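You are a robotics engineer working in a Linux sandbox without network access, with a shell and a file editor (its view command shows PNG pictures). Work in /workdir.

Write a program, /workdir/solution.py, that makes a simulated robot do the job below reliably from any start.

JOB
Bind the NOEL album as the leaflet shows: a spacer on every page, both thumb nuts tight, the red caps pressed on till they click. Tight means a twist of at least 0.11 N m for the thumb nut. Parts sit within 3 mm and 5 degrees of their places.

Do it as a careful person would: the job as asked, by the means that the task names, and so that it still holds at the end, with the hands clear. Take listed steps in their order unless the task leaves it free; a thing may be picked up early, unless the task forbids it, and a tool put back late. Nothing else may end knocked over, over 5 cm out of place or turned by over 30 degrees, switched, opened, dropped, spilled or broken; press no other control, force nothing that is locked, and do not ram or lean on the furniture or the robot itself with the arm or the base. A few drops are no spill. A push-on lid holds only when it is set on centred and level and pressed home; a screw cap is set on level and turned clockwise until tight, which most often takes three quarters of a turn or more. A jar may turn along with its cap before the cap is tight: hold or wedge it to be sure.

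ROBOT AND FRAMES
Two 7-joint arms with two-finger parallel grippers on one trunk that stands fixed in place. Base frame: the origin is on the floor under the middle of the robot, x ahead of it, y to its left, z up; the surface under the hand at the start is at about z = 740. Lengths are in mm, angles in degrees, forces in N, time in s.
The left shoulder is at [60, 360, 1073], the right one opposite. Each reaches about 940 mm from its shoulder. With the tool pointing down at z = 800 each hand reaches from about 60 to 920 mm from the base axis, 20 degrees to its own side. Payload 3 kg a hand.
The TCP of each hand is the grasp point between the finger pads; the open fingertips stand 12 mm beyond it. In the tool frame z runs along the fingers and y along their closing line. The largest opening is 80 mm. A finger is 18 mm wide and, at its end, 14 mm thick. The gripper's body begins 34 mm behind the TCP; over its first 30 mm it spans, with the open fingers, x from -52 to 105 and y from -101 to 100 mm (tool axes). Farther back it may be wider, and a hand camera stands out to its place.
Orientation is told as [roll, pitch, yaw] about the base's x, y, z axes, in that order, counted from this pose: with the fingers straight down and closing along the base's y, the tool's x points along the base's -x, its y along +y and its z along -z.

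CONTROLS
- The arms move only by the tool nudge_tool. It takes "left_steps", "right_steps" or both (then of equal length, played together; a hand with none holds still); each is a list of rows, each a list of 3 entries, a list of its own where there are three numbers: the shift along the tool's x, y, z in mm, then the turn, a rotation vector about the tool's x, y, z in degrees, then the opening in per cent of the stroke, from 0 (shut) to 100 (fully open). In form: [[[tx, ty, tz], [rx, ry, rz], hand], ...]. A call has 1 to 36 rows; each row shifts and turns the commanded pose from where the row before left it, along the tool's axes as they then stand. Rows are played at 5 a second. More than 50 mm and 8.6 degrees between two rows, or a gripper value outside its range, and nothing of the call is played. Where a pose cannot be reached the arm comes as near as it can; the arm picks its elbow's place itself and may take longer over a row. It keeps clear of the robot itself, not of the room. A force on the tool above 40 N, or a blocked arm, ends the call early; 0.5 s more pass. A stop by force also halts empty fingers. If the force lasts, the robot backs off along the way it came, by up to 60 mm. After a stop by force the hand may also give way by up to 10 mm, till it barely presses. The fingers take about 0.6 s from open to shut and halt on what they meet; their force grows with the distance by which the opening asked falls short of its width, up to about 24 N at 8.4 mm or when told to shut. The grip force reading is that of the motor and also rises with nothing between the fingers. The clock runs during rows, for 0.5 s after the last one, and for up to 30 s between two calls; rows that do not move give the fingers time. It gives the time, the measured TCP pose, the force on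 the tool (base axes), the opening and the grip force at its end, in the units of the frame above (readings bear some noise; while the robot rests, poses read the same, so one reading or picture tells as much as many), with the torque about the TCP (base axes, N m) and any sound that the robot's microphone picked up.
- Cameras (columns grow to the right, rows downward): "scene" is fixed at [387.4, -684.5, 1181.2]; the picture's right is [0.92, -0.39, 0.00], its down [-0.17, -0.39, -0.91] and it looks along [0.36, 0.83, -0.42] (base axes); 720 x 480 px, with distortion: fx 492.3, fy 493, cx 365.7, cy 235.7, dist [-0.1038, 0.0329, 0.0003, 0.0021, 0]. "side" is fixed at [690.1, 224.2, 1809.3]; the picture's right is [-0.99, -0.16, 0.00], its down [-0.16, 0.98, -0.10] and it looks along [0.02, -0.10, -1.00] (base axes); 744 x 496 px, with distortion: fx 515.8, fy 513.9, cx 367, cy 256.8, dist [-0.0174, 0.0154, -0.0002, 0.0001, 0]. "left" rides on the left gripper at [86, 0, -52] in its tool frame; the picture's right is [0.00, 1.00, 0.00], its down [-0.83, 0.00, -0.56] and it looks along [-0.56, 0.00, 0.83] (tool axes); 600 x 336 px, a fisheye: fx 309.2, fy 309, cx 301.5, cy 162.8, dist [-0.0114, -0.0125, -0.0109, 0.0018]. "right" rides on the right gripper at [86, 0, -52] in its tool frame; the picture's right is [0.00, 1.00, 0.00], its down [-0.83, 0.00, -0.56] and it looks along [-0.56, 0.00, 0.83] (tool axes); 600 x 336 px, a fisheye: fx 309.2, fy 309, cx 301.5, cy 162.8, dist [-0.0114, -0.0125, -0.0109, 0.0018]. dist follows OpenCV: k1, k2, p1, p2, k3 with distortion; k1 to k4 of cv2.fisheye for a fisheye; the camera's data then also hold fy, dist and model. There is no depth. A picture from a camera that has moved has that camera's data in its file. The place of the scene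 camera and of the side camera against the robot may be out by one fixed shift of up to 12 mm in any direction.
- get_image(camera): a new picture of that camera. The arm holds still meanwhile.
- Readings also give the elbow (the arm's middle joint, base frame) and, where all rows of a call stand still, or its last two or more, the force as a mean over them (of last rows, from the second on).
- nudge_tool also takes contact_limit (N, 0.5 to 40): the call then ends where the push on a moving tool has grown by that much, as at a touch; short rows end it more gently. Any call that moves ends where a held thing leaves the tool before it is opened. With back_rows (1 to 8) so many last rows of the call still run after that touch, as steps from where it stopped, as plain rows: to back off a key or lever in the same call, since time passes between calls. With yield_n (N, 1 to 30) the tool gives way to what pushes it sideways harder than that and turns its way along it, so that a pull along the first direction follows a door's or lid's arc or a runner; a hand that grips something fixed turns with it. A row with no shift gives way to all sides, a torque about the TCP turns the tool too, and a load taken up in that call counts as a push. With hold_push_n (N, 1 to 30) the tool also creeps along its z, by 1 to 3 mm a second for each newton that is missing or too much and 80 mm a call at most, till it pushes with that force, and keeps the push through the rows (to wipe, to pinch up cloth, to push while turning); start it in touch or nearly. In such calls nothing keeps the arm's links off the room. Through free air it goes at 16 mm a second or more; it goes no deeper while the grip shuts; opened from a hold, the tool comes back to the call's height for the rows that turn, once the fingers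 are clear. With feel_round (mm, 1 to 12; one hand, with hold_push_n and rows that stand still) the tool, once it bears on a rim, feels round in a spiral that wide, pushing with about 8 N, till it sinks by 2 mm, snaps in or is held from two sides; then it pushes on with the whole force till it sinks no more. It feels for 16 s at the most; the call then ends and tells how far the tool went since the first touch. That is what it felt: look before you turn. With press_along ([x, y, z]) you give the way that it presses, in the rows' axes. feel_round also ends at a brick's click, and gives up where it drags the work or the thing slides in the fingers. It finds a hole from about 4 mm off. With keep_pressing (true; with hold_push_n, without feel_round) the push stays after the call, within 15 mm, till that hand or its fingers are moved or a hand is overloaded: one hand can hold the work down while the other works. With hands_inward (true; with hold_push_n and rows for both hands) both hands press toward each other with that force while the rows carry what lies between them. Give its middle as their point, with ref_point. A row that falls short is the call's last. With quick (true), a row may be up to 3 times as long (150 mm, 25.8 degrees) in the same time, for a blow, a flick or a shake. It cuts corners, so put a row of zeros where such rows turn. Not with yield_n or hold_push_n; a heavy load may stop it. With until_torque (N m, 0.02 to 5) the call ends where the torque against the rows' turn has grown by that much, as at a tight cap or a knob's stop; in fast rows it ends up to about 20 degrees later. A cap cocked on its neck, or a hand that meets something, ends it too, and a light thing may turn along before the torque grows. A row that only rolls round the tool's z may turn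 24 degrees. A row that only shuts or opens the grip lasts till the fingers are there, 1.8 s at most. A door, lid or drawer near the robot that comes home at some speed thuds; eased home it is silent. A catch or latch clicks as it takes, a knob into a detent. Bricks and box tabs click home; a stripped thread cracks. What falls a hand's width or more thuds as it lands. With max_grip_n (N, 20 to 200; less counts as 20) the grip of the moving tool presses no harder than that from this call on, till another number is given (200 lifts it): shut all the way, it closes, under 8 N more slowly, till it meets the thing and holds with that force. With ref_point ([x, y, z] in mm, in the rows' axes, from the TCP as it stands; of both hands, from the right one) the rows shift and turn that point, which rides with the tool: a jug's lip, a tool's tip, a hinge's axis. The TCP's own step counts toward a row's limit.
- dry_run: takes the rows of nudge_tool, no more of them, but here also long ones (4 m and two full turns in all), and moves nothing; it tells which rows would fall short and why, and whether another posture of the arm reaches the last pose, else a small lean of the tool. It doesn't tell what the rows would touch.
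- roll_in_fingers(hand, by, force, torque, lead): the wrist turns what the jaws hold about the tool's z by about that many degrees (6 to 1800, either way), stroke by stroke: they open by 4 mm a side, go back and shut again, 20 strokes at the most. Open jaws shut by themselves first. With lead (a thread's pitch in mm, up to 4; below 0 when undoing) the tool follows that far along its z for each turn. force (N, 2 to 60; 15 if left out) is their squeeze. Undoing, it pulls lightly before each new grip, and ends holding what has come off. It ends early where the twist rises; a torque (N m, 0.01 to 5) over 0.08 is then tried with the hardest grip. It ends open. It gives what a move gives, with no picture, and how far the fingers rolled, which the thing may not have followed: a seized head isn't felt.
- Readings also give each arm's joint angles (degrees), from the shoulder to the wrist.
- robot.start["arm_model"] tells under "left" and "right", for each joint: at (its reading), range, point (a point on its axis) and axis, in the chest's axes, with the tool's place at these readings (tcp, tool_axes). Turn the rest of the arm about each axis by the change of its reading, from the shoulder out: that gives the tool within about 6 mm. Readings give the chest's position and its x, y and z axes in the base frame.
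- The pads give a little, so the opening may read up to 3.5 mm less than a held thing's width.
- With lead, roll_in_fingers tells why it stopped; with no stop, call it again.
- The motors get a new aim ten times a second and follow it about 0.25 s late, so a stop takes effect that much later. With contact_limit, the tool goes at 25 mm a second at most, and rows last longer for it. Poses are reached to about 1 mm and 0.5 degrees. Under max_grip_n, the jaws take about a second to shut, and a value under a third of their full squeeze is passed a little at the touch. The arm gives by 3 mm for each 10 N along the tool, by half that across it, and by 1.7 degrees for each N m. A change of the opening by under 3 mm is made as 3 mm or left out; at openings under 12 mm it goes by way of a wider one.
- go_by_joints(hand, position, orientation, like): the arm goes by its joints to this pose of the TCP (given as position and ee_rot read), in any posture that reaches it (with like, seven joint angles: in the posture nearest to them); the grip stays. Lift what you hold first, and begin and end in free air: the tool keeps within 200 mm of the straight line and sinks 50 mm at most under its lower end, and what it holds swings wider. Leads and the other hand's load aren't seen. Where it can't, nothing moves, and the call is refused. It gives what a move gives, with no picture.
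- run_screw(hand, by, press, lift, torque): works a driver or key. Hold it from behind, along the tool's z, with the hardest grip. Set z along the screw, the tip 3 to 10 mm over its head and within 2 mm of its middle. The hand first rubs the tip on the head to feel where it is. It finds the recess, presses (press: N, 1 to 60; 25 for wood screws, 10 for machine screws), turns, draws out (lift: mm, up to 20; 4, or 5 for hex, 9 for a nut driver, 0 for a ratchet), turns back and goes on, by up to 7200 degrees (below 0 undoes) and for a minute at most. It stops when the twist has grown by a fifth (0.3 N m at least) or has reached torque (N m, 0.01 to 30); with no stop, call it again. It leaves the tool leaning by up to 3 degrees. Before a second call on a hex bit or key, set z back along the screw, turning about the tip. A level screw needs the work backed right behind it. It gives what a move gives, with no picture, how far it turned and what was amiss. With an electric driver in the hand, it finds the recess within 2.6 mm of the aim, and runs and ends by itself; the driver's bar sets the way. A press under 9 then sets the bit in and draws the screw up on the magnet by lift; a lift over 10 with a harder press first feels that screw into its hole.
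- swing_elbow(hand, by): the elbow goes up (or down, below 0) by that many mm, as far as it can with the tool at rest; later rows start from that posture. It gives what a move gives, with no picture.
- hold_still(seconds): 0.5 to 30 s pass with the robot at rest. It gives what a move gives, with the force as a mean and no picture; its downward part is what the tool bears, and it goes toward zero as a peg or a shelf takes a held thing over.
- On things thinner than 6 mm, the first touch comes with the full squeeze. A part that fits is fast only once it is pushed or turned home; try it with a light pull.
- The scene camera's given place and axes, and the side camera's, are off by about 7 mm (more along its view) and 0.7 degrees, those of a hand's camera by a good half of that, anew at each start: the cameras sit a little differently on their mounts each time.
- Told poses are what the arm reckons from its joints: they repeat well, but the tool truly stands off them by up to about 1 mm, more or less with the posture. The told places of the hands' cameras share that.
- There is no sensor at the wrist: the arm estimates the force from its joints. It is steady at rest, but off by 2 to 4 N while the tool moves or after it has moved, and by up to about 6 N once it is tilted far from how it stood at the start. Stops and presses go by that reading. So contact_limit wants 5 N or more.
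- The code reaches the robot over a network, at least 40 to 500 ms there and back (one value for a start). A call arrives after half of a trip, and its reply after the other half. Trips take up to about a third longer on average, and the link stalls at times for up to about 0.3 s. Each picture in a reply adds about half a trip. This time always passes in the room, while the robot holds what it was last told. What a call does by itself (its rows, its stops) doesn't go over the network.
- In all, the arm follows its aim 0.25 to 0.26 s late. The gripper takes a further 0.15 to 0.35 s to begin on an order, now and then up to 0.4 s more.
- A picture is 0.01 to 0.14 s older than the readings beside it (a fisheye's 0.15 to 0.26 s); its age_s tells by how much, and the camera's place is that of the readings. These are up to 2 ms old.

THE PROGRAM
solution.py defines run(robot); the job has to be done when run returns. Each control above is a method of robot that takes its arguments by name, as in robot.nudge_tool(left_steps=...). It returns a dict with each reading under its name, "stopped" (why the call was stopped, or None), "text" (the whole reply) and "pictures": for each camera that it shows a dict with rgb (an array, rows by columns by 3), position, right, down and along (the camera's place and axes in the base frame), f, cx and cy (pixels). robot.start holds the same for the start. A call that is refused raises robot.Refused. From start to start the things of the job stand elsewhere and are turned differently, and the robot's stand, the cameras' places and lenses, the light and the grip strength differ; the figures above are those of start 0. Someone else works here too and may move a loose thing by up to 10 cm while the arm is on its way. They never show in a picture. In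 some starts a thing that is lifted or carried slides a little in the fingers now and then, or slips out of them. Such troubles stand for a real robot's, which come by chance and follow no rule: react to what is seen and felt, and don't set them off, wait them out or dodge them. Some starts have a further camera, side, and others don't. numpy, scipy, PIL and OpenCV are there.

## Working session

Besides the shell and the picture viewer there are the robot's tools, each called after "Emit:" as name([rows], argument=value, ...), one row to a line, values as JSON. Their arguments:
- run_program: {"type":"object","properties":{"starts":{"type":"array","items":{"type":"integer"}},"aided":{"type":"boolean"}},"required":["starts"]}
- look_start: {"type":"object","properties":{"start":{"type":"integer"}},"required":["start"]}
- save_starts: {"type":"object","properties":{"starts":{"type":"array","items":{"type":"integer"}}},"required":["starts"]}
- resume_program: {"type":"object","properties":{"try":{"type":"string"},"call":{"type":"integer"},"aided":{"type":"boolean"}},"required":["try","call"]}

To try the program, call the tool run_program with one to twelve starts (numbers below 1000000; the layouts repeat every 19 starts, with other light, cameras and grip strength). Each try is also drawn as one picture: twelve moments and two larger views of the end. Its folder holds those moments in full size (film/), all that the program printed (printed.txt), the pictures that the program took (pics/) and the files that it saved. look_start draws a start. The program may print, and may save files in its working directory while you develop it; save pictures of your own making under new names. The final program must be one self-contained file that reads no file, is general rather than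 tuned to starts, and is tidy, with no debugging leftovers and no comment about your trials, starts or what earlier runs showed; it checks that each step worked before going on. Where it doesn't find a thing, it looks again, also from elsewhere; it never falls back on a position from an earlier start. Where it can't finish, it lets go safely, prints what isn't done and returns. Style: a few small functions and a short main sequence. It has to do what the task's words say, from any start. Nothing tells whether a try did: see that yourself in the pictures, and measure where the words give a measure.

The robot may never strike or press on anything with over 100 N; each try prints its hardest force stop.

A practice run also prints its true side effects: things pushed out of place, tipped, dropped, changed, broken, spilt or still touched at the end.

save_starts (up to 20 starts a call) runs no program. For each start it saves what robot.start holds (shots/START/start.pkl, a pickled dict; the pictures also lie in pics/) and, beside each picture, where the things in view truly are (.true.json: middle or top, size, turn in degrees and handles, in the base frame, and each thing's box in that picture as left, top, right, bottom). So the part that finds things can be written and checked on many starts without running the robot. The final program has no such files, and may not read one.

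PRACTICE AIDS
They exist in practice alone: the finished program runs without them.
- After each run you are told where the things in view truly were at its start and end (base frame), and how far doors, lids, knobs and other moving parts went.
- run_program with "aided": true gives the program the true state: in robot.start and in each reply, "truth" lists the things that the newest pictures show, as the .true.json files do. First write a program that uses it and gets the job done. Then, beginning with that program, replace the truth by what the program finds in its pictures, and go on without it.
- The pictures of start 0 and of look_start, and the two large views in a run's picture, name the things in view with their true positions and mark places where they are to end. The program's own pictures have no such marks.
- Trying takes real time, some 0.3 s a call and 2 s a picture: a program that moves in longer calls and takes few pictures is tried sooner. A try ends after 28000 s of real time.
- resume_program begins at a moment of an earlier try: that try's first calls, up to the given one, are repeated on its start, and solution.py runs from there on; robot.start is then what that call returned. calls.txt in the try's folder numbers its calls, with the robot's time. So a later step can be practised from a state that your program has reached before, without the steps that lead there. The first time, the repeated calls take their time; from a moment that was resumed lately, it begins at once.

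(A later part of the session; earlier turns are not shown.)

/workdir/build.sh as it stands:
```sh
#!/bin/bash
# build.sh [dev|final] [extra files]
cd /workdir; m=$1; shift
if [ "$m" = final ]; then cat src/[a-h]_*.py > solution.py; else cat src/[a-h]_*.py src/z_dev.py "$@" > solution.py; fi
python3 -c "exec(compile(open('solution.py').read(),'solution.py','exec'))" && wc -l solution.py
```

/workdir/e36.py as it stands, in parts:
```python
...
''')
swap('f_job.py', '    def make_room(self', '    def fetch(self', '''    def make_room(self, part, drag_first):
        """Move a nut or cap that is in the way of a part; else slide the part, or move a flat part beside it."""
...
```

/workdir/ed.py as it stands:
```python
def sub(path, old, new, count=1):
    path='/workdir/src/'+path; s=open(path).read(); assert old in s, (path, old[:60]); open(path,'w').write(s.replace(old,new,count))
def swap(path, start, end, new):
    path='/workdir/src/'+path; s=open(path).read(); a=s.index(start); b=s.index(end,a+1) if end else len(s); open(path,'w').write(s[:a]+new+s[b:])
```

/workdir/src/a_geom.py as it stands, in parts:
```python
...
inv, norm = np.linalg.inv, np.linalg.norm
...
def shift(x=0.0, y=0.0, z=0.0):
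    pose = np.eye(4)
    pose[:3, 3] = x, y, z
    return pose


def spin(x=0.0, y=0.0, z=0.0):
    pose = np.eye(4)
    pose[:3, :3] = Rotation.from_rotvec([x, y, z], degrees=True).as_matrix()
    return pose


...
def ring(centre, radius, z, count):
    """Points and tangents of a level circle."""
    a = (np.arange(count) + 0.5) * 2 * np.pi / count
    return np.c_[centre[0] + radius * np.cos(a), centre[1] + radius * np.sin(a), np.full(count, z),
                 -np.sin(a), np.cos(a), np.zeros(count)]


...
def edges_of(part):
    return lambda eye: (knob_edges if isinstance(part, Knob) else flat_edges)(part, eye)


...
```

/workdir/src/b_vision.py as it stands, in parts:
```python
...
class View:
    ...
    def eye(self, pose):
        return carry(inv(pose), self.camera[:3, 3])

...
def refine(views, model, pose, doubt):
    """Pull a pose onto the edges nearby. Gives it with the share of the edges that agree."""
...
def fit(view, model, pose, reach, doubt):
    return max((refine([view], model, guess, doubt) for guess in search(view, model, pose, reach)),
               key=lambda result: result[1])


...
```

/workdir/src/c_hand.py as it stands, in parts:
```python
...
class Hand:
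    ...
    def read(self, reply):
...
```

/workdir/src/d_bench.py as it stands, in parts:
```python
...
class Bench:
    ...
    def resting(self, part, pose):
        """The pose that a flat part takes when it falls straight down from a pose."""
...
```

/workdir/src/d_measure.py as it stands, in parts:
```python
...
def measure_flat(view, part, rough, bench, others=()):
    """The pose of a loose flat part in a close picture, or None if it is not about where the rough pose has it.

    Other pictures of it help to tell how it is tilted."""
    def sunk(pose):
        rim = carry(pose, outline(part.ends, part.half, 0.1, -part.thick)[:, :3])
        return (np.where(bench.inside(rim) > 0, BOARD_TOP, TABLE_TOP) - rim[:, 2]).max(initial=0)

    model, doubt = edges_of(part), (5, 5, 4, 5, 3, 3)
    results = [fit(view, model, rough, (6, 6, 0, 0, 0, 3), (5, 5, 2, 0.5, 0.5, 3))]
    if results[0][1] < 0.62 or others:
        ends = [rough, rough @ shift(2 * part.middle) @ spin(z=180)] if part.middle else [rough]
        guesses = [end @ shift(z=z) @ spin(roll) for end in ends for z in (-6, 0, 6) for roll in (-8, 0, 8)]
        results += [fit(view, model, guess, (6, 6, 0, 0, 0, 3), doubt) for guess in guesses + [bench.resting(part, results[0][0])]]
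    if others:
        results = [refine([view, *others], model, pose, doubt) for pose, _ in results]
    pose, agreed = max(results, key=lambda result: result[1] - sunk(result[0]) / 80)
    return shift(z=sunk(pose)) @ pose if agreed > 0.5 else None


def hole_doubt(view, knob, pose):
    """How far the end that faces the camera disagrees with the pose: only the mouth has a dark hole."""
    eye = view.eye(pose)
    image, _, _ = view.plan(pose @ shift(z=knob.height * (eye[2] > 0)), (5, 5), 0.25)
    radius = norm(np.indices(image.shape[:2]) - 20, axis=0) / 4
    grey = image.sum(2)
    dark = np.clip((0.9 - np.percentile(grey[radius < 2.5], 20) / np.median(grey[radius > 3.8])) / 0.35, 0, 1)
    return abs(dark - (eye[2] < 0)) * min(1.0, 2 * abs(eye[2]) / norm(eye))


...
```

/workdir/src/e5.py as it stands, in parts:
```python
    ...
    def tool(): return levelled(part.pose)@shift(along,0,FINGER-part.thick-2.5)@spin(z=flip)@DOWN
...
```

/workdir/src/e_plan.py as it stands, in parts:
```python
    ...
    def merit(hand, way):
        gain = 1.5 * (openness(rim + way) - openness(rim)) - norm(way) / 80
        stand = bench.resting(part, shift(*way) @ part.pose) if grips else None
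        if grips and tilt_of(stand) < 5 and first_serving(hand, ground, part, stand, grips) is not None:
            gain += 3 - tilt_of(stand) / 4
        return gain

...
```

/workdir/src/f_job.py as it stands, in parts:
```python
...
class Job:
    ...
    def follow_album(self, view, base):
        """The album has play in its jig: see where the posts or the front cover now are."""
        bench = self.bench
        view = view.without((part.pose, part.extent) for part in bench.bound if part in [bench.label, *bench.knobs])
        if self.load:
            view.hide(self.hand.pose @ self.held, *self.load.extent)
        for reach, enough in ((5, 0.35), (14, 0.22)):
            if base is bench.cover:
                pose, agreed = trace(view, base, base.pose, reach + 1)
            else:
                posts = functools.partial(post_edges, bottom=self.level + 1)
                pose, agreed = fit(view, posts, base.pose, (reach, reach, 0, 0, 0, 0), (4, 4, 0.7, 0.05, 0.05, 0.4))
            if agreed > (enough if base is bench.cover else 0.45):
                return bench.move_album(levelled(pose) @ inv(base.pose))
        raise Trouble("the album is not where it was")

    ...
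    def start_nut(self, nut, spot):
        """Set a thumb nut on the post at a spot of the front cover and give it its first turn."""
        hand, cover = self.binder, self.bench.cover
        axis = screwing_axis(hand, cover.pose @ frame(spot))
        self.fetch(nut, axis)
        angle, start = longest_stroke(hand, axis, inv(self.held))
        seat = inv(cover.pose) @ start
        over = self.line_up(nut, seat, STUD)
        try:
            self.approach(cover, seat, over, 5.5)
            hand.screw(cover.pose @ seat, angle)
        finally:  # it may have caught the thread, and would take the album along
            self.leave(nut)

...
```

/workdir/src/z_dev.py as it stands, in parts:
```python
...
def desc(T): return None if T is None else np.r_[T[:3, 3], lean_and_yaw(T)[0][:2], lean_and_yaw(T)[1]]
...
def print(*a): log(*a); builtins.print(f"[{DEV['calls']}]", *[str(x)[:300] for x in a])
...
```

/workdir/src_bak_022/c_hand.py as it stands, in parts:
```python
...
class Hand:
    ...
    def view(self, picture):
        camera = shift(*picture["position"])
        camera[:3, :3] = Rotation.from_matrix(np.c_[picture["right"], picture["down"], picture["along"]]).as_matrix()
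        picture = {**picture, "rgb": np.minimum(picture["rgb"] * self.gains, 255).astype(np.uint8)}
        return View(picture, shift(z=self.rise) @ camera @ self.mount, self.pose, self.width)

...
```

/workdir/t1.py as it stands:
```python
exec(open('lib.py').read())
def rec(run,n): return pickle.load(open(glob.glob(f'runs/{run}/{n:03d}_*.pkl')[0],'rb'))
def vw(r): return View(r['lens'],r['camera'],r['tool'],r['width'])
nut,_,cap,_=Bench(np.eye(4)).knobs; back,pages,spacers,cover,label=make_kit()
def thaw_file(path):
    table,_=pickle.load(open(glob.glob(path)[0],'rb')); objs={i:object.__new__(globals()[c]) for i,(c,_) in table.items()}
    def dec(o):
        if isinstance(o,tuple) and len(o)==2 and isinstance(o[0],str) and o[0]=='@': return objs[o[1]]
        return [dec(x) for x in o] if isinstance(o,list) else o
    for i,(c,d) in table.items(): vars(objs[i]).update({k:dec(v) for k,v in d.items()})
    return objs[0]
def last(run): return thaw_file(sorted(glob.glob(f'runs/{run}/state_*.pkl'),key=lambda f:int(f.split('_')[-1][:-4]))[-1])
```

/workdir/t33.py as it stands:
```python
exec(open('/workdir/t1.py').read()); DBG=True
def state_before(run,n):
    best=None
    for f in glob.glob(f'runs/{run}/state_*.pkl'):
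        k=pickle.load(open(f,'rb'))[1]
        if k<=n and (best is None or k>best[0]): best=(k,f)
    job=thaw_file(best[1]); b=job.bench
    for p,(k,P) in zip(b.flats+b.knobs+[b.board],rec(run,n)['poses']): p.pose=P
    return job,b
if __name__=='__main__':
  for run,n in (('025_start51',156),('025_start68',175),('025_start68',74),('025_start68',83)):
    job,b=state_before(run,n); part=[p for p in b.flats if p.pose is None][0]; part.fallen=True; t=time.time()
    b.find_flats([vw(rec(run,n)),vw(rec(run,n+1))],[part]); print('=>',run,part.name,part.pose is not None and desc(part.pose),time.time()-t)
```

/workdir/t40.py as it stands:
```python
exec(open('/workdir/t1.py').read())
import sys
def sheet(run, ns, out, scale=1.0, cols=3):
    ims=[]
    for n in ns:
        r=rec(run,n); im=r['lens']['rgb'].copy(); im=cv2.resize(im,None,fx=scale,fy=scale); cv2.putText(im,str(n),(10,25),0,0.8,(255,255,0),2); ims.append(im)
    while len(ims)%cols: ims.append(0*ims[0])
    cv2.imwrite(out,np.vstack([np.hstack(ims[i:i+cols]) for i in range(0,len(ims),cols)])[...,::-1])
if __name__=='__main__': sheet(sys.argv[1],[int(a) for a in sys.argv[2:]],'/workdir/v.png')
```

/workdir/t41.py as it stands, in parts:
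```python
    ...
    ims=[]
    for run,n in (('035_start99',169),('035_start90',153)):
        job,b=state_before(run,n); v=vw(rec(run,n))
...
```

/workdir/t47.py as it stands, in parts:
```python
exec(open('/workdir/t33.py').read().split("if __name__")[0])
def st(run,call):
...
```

```bash
cd /workdir; grep -v "#.*follow_board" runs/037_start95/log.txt | cut -c1-190 | head -60; grep -v "#.*follow_board" runs/038_start96/log.txt | cut -c1-150 | head -14
```

```text
[197] thaw runs/035_start95/state_197.pkl ['stopped', 'text', 'time', 'left_position', 'left_ee_rot']
[197] stack page E right t=None real=208
[197] drag page E right 
[197]   drag plan ('right', array([21.2,  5.9,  0. ]))
[199]   touch -3.15
[203]   follow_board [765.03 136.14 746.     0.     0.   -87.83]
[209]   #69 flat page E [ 940.01 -162.96  749.43    0.34    4.77  175.28] was [ 766.12 -148.84  767.51   -2.52    6.05   -3.8 ]
[209]   located page E [ 940.01 -162.96  749.43    0.34    4.77  175.28] near [825.06 -96.09 768.37]
[211]   #70 flat page E [ 771.16 -149.8   764.99    0.02    5.17   -4.15] was [ 940.01 -162.96  749.43    0.34    4.77  175.28]
[213]   #71 flat page E [ 780.09 -150.27  764.26    0.1     5.38   -4.15] was [ 771.16 -149.8   764.99    0.02    5.17   -4.15]
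[215]   #72 flat page E [ 780.81 -150.45  764.02    0.25    5.65   -4.11] was [ 780.09 -150.27  764.26    0.1     5.38   -4.15]
[215] pick page E right 
[220]   #73 measure_held [-0.85  0.15  0.13 -0.12  0.52  0.04] 0.68
[220] put right 
[222]   #74 measure_held [-0.06  0.12  0.18  0.37  0.15 -0.12] 0.7
[228]   #75 flat page E [696.27  -1.68 769.38   0.19  -5.26  91.89] was [691.88 173.54 760.1    0.     0.   -87.79]
[230]   #76 flat page E [695.02  -4.95 772.19   0.45  -4.83  91.98] was [696.27  -1.68 769.38   0.19  -5.26  91.89]
[230] pick page E left 
[233] Mishap: the fingers missed the page E
[233] recover left 
[237]   follow_board [768.53 137.46 746.     0.     0.   -88.09]
[237] stack page E left t=598.2 real=316
[239]   #78 flat page E [695.97 -10.85 769.35   0.46  -4.53  91.88] was [697.89  -3.32 772.19   0.43  -4.84  91.73]
[241]   #79 flat page E [696.01 -13.4  769.8    0.33  -4.06  91.92] was [695.97 -10.85 769.35   0.46  -4.53  91.88]
[241] pick page E left 
[244] Mishap: the fingers missed the page E
[244] recover left 
[248]   follow_board [768.46 137.27 746.     0.     0.   -88.11]
[248] stack page E left t=623.0 real=341
[250]   #81 flat page E None was [695.88 -13.57 769.8    0.33  -4.06  91.9 ]
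[256]   #84 flat page E [716.07 151.47 758.58  -0.31  10.71 -86.3 ] was [716.74 152.45 762.92  -1.49   1.03 -86.09]
[256]   located page E [716.07 151.47 758.58  -0.31  10.71 -86.3 ] near [695.88 -13.57 769.8 ]
[258]   #85 flat page E [716.04 151.4  758.8   -0.76  10.86 -86.3 ] was [716.07 151.47 758.58  -0.31  10.71 -86.3 ]
[258] pick page E left 
[260]   stop stopped in row 12 (left hand): the force on the tool changed by as much as was asked; the commanded pose now l
[264]   #86 measure_held [ 0.06  0.63  0.65  1.24 -0.03 -0.28] 0.74
[264] thread page E back cover left 
[266]   #87 measure_held [ 0.   -0.02 -0.09  0.15  0.05  0.07] 0.71
[266]   #87 follow_album [ 0.54  4.01  0.58 -0.    0.   -0.06] 0.47
[268]   approach [ 0.01  0.1  -3.56]
[269]   #88 measure_held [-0.   -0.   -0.01 -0.16  0.02 -0.  ] 0.69
[274]   #89 measure_seated [ 0.99 -0.02 -6.98 -0.04 -0.5   0.25] 0.69
[274] True
[277] END 698.4 421
[515] thaw runs/035_start96/state_515.pkl ['stopped', 'text', 'time', 'left_position', 'left_ee_rot']
[515] press cap left t=None real=1764
[515] drag cap left 
[515]   drag plan ('right', array([-13.54,   3.57,   0.  ]))
[518]   stop stopped in row 9 (right hand): the force on the tool changed by as much as was asked; the commanded pose now l
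[518]   touch 0.07
[522]   follow_board [748.12  33.82 746.     0.     0.   -89.85]
[538]   #138 knob cap [ 581.13 -278.26  739.71   -0.     -0.      0.  ] was [ 582.57 -276.81  740.  ]
[538]   located cap [ 581.13 -278.26  739.71   -0.     -0.      0.  ] near [ 579.73 -277.86  760.72]
[540]   #139 knob cap [ 581.1  -278.48  739.66   -0.      0.      0.  ] was [ 581.13 -278.26  739.71]
[540] pick cap right 
[544]   #140 measure_held [ 0.08  0.2  -0.    0.    0.    0.  ] 0.71
[545] put right 
[547]   #141 measure_held [-0.01  0.05 -0.    0.    0.01  0.  ] 0.65
```

```bash
cd /workdir && python3 t40.py 037_start95 66 67 69 70 74 75 78 84 85 && ls runs/037_start95/film | head -20; sed -n 195,204p runs/037_start95/calls.txt | cut -c1-200
```

```text
00_234s.png
01_261s.png
02_296s.png
03_314s.png
04_353s.png
05_397s.png
06_442s.png
07_492s.png
08_549s.png
09_582s.png
10_651s.png
11_699s.png
195 473.7 s get_image
196 483.1 s nudge_tool
197 483.6 s get_image
198 488.4 s nudge_tool
199 492.3 s nudge_tool
200 496.7 s nudge_tool
201 499.0 s nudge_tool
202 505.6 s nudge_tool
203 506.1 s get_image
204 509.0 s nudge_tool
```

View /workdir/v.png

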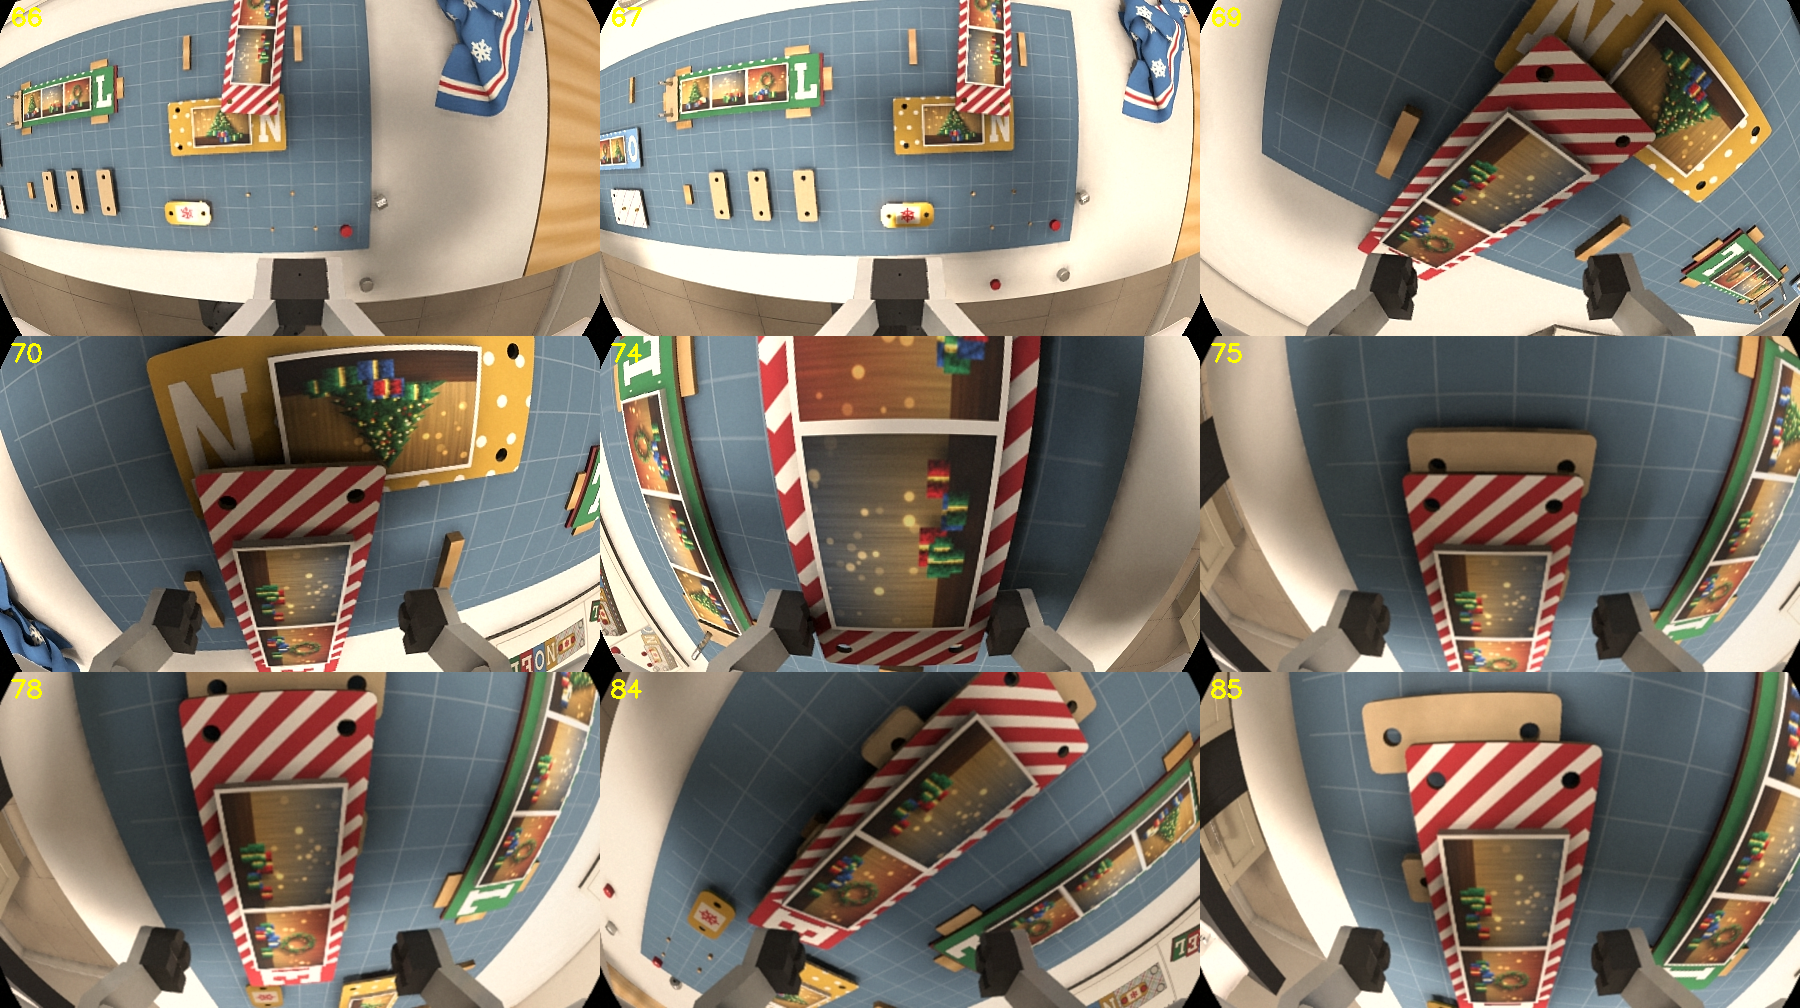

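```bash
cd /workdir && cat > t48.py <<'EOF'
exec(open('/workdir/t33.py').read().split("if __name__")[0])
import collections
R=collections.defaultdict(list)
for run in ['035_start81','035_start90','035_start99','035_start120','029_start88','029_start92','035_start97']:
    fs=sorted(glob.glob(f'runs/{run}/*_pick.pkl'))
    for f in fs:
        n=int(f.split('/')[-1][:3]); r=rec(run,n)
        if r['load'] in ('cap','thumb nut'): continue
        r0=rec(run,n-1); v=vw(r0); job,b=state_before(run,n)
        part=min([p for p in b.flats if p.name==r['load'] and p.pose is not None],key=lambda p:norm(p.centre-v.tool[:3,3]))
        model=edges_of(part); cross=lambda eye:(lambda e:e[np.abs(e[:,3])<0.8])(model(eye))
        def sc(P): 
            P,a=fit(v,model,P,(6,6,0,0,0,3),(5,5,2,.5,.5,3)); return a,refine([v],cross,P,[.01]*6)[1]
        k='page' if part.photo else part.name
        R[k,'true'].append(sc(part.pose))
        for d in (-18,18): R[k,'shift'].append(sc(part.pose@shift(d)))
        if part.middle: R[k,'flip'].append(sc(part.pose@shift(2*part.middle)@spin(z=180)))
for k in sorted(R):
    a=np.array(R[k]); m=a.mean(1); f=(lambda x:np.sort(x)[:3]) if k[1]=='true' else (lambda x:np.sort(x)[-3:])
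    print(k,len(a),'all',f(a[:,0]),'cross',f(a[:,1]),'mean',f(m))
EOF
timeout 550 python3 t48.py
```

```text
('front cover', 'flip') 7 all [0.64 0.68 0.69] cross [0.51 0.59 0.59] mean [0.57 0.63 0.64]
('front cover', 'shift') 14 all [0.47 0.48 0.57] cross [0.31 0.35 0.41] mean [0.38 0.41 0.49]
('front cover', 'true') 7 all [0.78 0.8  0.8 ] cross [0.68 0.7  0.71] mean [0.73 0.75 0.75]
('label', 'shift') 16 all [0.42 0.42 0.44] cross [0.31 0.33 0.35] mean [0.37 0.37 0.4 ]
('label', 'true') 8 all [0.82 0.84 0.85] cross [0.77 0.8  0.81] mean [0.8  0.82 0.83]
('page', 'flip') 44 all [0.8  0.84 0.85] cross [0.66 0.66 0.68] mean [0.71 0.72 0.76]
('page', 'shift') 88 all [0.69 0.74 0.76] cross [0.42 0.47 0.49] mean [0.56 0.57 0.58]
('page', 'true') 44 all [0.69 0.71 0.72] cross [0.53 0.56 0.59] mean [0.62 0.63 0.67]
('spacer', 'shift') 58 all [0.46 0.47 0.5 ] cross [0.54 0.54 0.58] mean [0.5  0.51 0.54]
('spacer', 'true') 29 all [0.85 0.85 0.87] cross [0.83 0.84 0.85] mean [0.84 0.85 0.86]
```

```bash
cd /workdir && cat > e37.py <<'EOF'
from ed import *
swap('d_measure.py', '    model, doubt = edges_of(part), (5, 5, 4, 5, 3, 3)', 'def hole_doubt(', '''    def merit(result):
        """The edges across the part tell where it lies along its length, and the holes which end is which."""
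        pose, agreed = result
        edges, holes = model(view.eye(pose)), np.vstack([ring(hole, 2.9, 0, 24) for hole in part.holes])
        across, pierced = (refine([view], lambda _: some, pose, [0.01] * 6)[1] for some in (edges[np.abs(edges[:, 3]) < 0.8], holes))
        return (agreed + across) / 2 + (pierced - 0.4 if pierced else 0) / 4 - sunk(pose) / 80

    model, doubt = edges_of(part), (5, 5, 4, 5, 3, 3)
    results = [fit(view, model, rough, (6, 6, 0, 0, 0, 3), (5, 5, 2, 0.5, 0.5, 3))]
    if merit(results[0]) < 0.64 or others:
        ends = [rough, rough @ shift(2 * part.middle) @ spin(z=180)] if part.middle else [rough]
        guesses = [end @ shift(z=z) @ spin(roll) for end in ends for z in (-6, 0, 6) for roll in (-8, 0, 8)]
        results += [fit(view, model, guess, (6, 6, 0, 0, 0, 3), doubt) for guess in guesses + [bench.resting(part, results[0][0])]]
        results += [fit(view, model, end, (24, 12, 0, 0, 0, 4), doubt) for end in ends]
    if others:
        results = [refine([view, *others], model, pose, doubt) for pose, _ in results]
    best = max(results, key=merit)
    return shift(z=sunk(best[0])) @ best[0] if merit(best) > 0.5 else None


''')
sub('f_job.py', "        for reach, enough in ((5, 0.35), (14, 0.22)):\n", "        for reach, for_cover, for_posts in ((5, 0.35, 0.45), (14, 0.22, 0.36)):\n")
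sub('f_job.py', "(enough if base is bench.cover else 0.45)", "(for_cover if base is bench.cover else for_posts)")
EOF
python3 e37.py && ./build.sh dev && cat > t49.py <<'EOF'
exec(open('/workdir/t33.py').read().split("if __name__")[0])
run='037_start95'
for n,o in ((69,67),(70,0),(75,0),(76,0),(78,0),(84,82),(85,0)):
    job,b=state_before(run,n); E=b.pages[1]; t=time.time()
    P=measure_flat(vw(rec(run,n)),E,E.pose,b,[vw(rec(run,o))] if o else []); print(n,desc(E.pose),'->',desc(P),round(time.time()-t,1))
run='035_start95'
for n,o in ((39,37),(46,44),(47,0),(54,52),(58,56),(65,63),(71,70),(72,0)):
    job,b=state_before(run,n); E=b.pages[1]; t=time.time()
    P=measure_flat(vw(rec(run,n)),E,E.pose,b,[vw(rec(run,o))] if o else []); print(n,desc(E.pose),'->',desc(P),round(time.time()-t,1))
EOF
timeout 550 python3 t49.py
```

```text
2018 solution.pyTraceback (most recent call last):
  File "/workdir/t49.py", line 5, in <module>
    P=measure_flat(vw(rec(run,n)),E,E.pose,b,[vw(rec(run,o))] if o else []); print(n,desc(E.pose),'->',desc(P),round(time.time()-t,1))
                                                                                                       ~~~~^^^
  File "<string>", line 10, in desc
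TypeError: 'NoneType' object is not subscriptable
```

```bash
cd /workdir; cat t49.py; cat build.sh; wc -l src/*.py; grep -n "def measure_flat" -A75 src/d_measure.py
```

```text
exec(open('/workdir/t33.py').read().split("if __name__")[0])
run='037_start95'
for n,o in ((69,67),(70,0),(75,0),(76,0),(78,0),(84,82),(85,0)):
    job,b=state_before(run,n); E=b.pages[1]; t=time.time()
    P=measure_flat(vw(rec(run,n)),E,E.pose,b,[vw(rec(run,o))] if o else []); print(n,desc(E.pose),'->',desc(P),round(time.time()-t,1))
run='035_start95'
for n,o in ((39,37),(46,44),(47,0),(54,52),(58,56),(65,63),(71,70),(72,0)):
    job,b=state_before(run,n); E=b.pages[1]; t=time.time()
    P=measure_flat(vw(rec(run,n)),E,E.pose,b,[vw(rec(run,o))] if o else []); print(n,desc(E.pose),'->',desc(P),round(time.time()-t,1))
#!/bin/bash
# build.sh [dev|final] [extra files]
cd /workdir; m=$1; shift
if [ "$m" = final ]; then cat src/[a-h]_*.py > solution.py; else cat src/[a-h]_*.py src/z_dev.py "$@" > solution.py; fi
python3 -c "exec(compile(open('solution.py').read(),'solution.py','exec'))" && wc -l solution.py
   300 src/a_geom.py
   261 src/b_vision.py
    36 src/base0.py
   241 src/c_hand.py
   193 src/d_bench.py
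    95 src/d_measure.py
    11 src/e1.py
    43 src/e2.py
    23 src/e3.py
     8 src/e4.py
    75 src/e5.py
    29 src/e6.py
   239 src/e_plan.py
   551 src/f_job.py
    24 src/x1.py
     7 src/x10.py
    83 src/x2.py
    15 src/x3.py
     7 src/x4.py
    11 src/x5.py
     1 src/x6.py
     4 src/x7.py
    10 src/x8.py
     5 src/x9.py
     1 src/y_states.py
   138 src/z_dev.py
  2411 total
5:def measure_flat(view, part, rough, bench, others=()):
6-    """The pose of a loose flat part in a close picture, or None if it is not about where the rough pose has it.
7-
8-    Other pictures of it help to tell how it is tilted."""
9-    def sunk(pose):
10-        rim = carry(pose, outline(part.ends, part.half, 0.1, -part.thick)[:, :3])
11-        return (np.where(bench.inside(rim) > 0, BOARD_TOP, TABLE_TOP) - rim[:, 2]).max(initial=0)
12-
13-    def merit(result):
14-        """The edges across the part tell where it lies along its length, and the holes which end is which."""
15-        pose, agreed = result
16-        edges, holes = model(view.eye(pose)), np.vstack([ring(hole, 2.9, 0, 24) for hole in part.holes])
17-        across, pierced = (refine([view], lambda _: some, pose, [0.01] * 6)[1] for some in (edges[np.abs(edges[:, 3]) < 0.8], holes))
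18-        return (agreed + across) / 2 + (pierced - 0.4 if pierced else 0) / 4 - sunk(pose) / 80
19-
20-    model, doubt = edges_of(part), (5, 5, 4, 5, 3, 3)
21-    results = [fit(view, model, rough, (6, 6, 0, 0, 0, 3), (5, 5, 2, 0.5, 0.5, 3))]
22-    if merit(results[0]) < 0.64 or others:
23-        ends = [rough, rough @ shift(2 * part.middle) @ spin(z=180)] if part.middle else [rough]
24-        guesses = [end @ shift(z=z) @ spin(roll) for end in ends for z in (-6, 0, 6) for roll in (-8, 0, 8)]
25-        results += [fit(view, model, guess, (6, 6, 0, 0, 0, 3), doubt) for guess in guesses + [bench.resting(part, results[0][0])]]
26-        results += [fit(view, model, end, (24, 12, 0, 0, 0, 4), doubt) for end in ends]
27-    if others:
28-        results = [refine([view, *others], model, pose, doubt) for pose, _ in results]
29-    best = max(results, key=merit)
30-    return shift(z=sunk(best[0])) @ best[0] if merit(best) > 0.5 else None
31-
32-
33-def hole_doubt(view, knob, pose):
34-    """How far the end that faces the camera disagrees with the pose: only the mouth has a dark hole."""
35-    eye = view.eye(pose)
36-    image, _, _ = view.plan(pose @ shift(z=knob.height * (eye[2] > 0)), (5, 5), 0.25)
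37-    radius = norm(np.indices(image.shape[:2]) - 20, axis=0) / 4
38-    grey = image.sum(2)
39-    dark = np.clip((0.9 - np.percentile(grey[radius < 2.5], 20) / np.median(grey[radius > 3.8])) / 0.35, 0, 1)
40-    return abs(dark - (eye[2] < 0)) * min(1.0, 2 * abs(eye[2]) / norm(eye))
41-
42-
43-def colour_doubt(view, knob, pose):
44-    body = np.vstack([ring((0, 0), knob.radius / 2, z * knob.height, 12)[:, :3] for z in (0.1, 0.3, 0.5, 0.7)])
45-    return knob.discord(view.sample(view.rgb, view.project(carry(pose, body))[None])[0])
46-
47-
48-def measure_knob(view, knob, rough, bench):
49-    """The pose of a nut or cap in a close picture, or None if it is not about where the rough pose has it."""
50-    model, centre, results = edges_of(knob), carry(rough, [0, 0, knob.height / 2]), []
51-    was = 90 * round(tilt_of(rough) / 90)
52-    ground, floors = bench.ground(bench.knobs, 0), bench.floors(centre)
53-    for tilt, turns in ((0, [0]), (180, [0]), (90, range(0, 360, 20))):
54-        reach, doubt = ((0, 12, 12, 0, 0, 0), (0.7, 8, 8, 10, 0.1, 0.1)) if tilt == 90 else ((12, 12, 0, 0, 0, 0), (8, 8, 0.7, 0.1, 0.1, 0.1))
55-        for floor, turn in itertools.product(floors, turns):
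56-            pose, agreed = fit(view, model, knob.posed((*centre[:2], floor), yaw_of(rough @ spin(y=-was)) + turn, tilt), reach, doubt)
57-            if abs(ground(ring(carry(pose, [0, 0, knob.height / 2]), 3, 0, 12)).max() - floor) < 2:
58-                flaws = 0.3 * hole_doubt(view, knob, pose) + 1.5 * colour_doubt(view, knob, pose) + 0.09 * (tilt == 90 != was)
59-                results.append((agreed - flaws, pose))
60-        if any(score > 0.6 for score, _ in results):
61-            break
62-    score, pose = max(results, key=lambda result: result[0], default=(0, None))
63-    return pose if score > 0.44 else None
64-
65-
66-def measure_held(view, part, held, play):
67-    """The pose of a part in the fingers. A flat one may have swivelled in them, and shifted by some play."""
68-    if isinstance(part, Knob):
69-        return fit(view, edges_of(part), view.tool @ held, (2, 2, 0, 0, 0, 0), (2, 2, 0.02, 0.1, 0.1, 0.1))
70-    pivot = shift(inv(held)[0, 3])
71-    model = lambda eye: edges_of(part)(carry(pivot, eye)) - np.r_[pivot[:3, 3], 0, 0, 0]
72-    pose, agreed = fit(view, model, view.tool @ held @ pivot, (play, play / 2, 1.5, 0, 6, 0),
73-                       np.add((play, play / 5, 1.5, 1, 4, play / 3), 0.03))
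74-    return pose @ inv(pivot), agreed
75-
76-
77-def measure_pinned(views, knob, seat):
78-    """Where a nut or cap stands on its pin, from the lines of sight to its top; None if it is not there."""
79-    top, sighted = np.array([0, 0, 0.85 * knob.height]), False
80-    weights, total = np.diag([1.0, 1.0, 0.0]), np.zeros(3)
```

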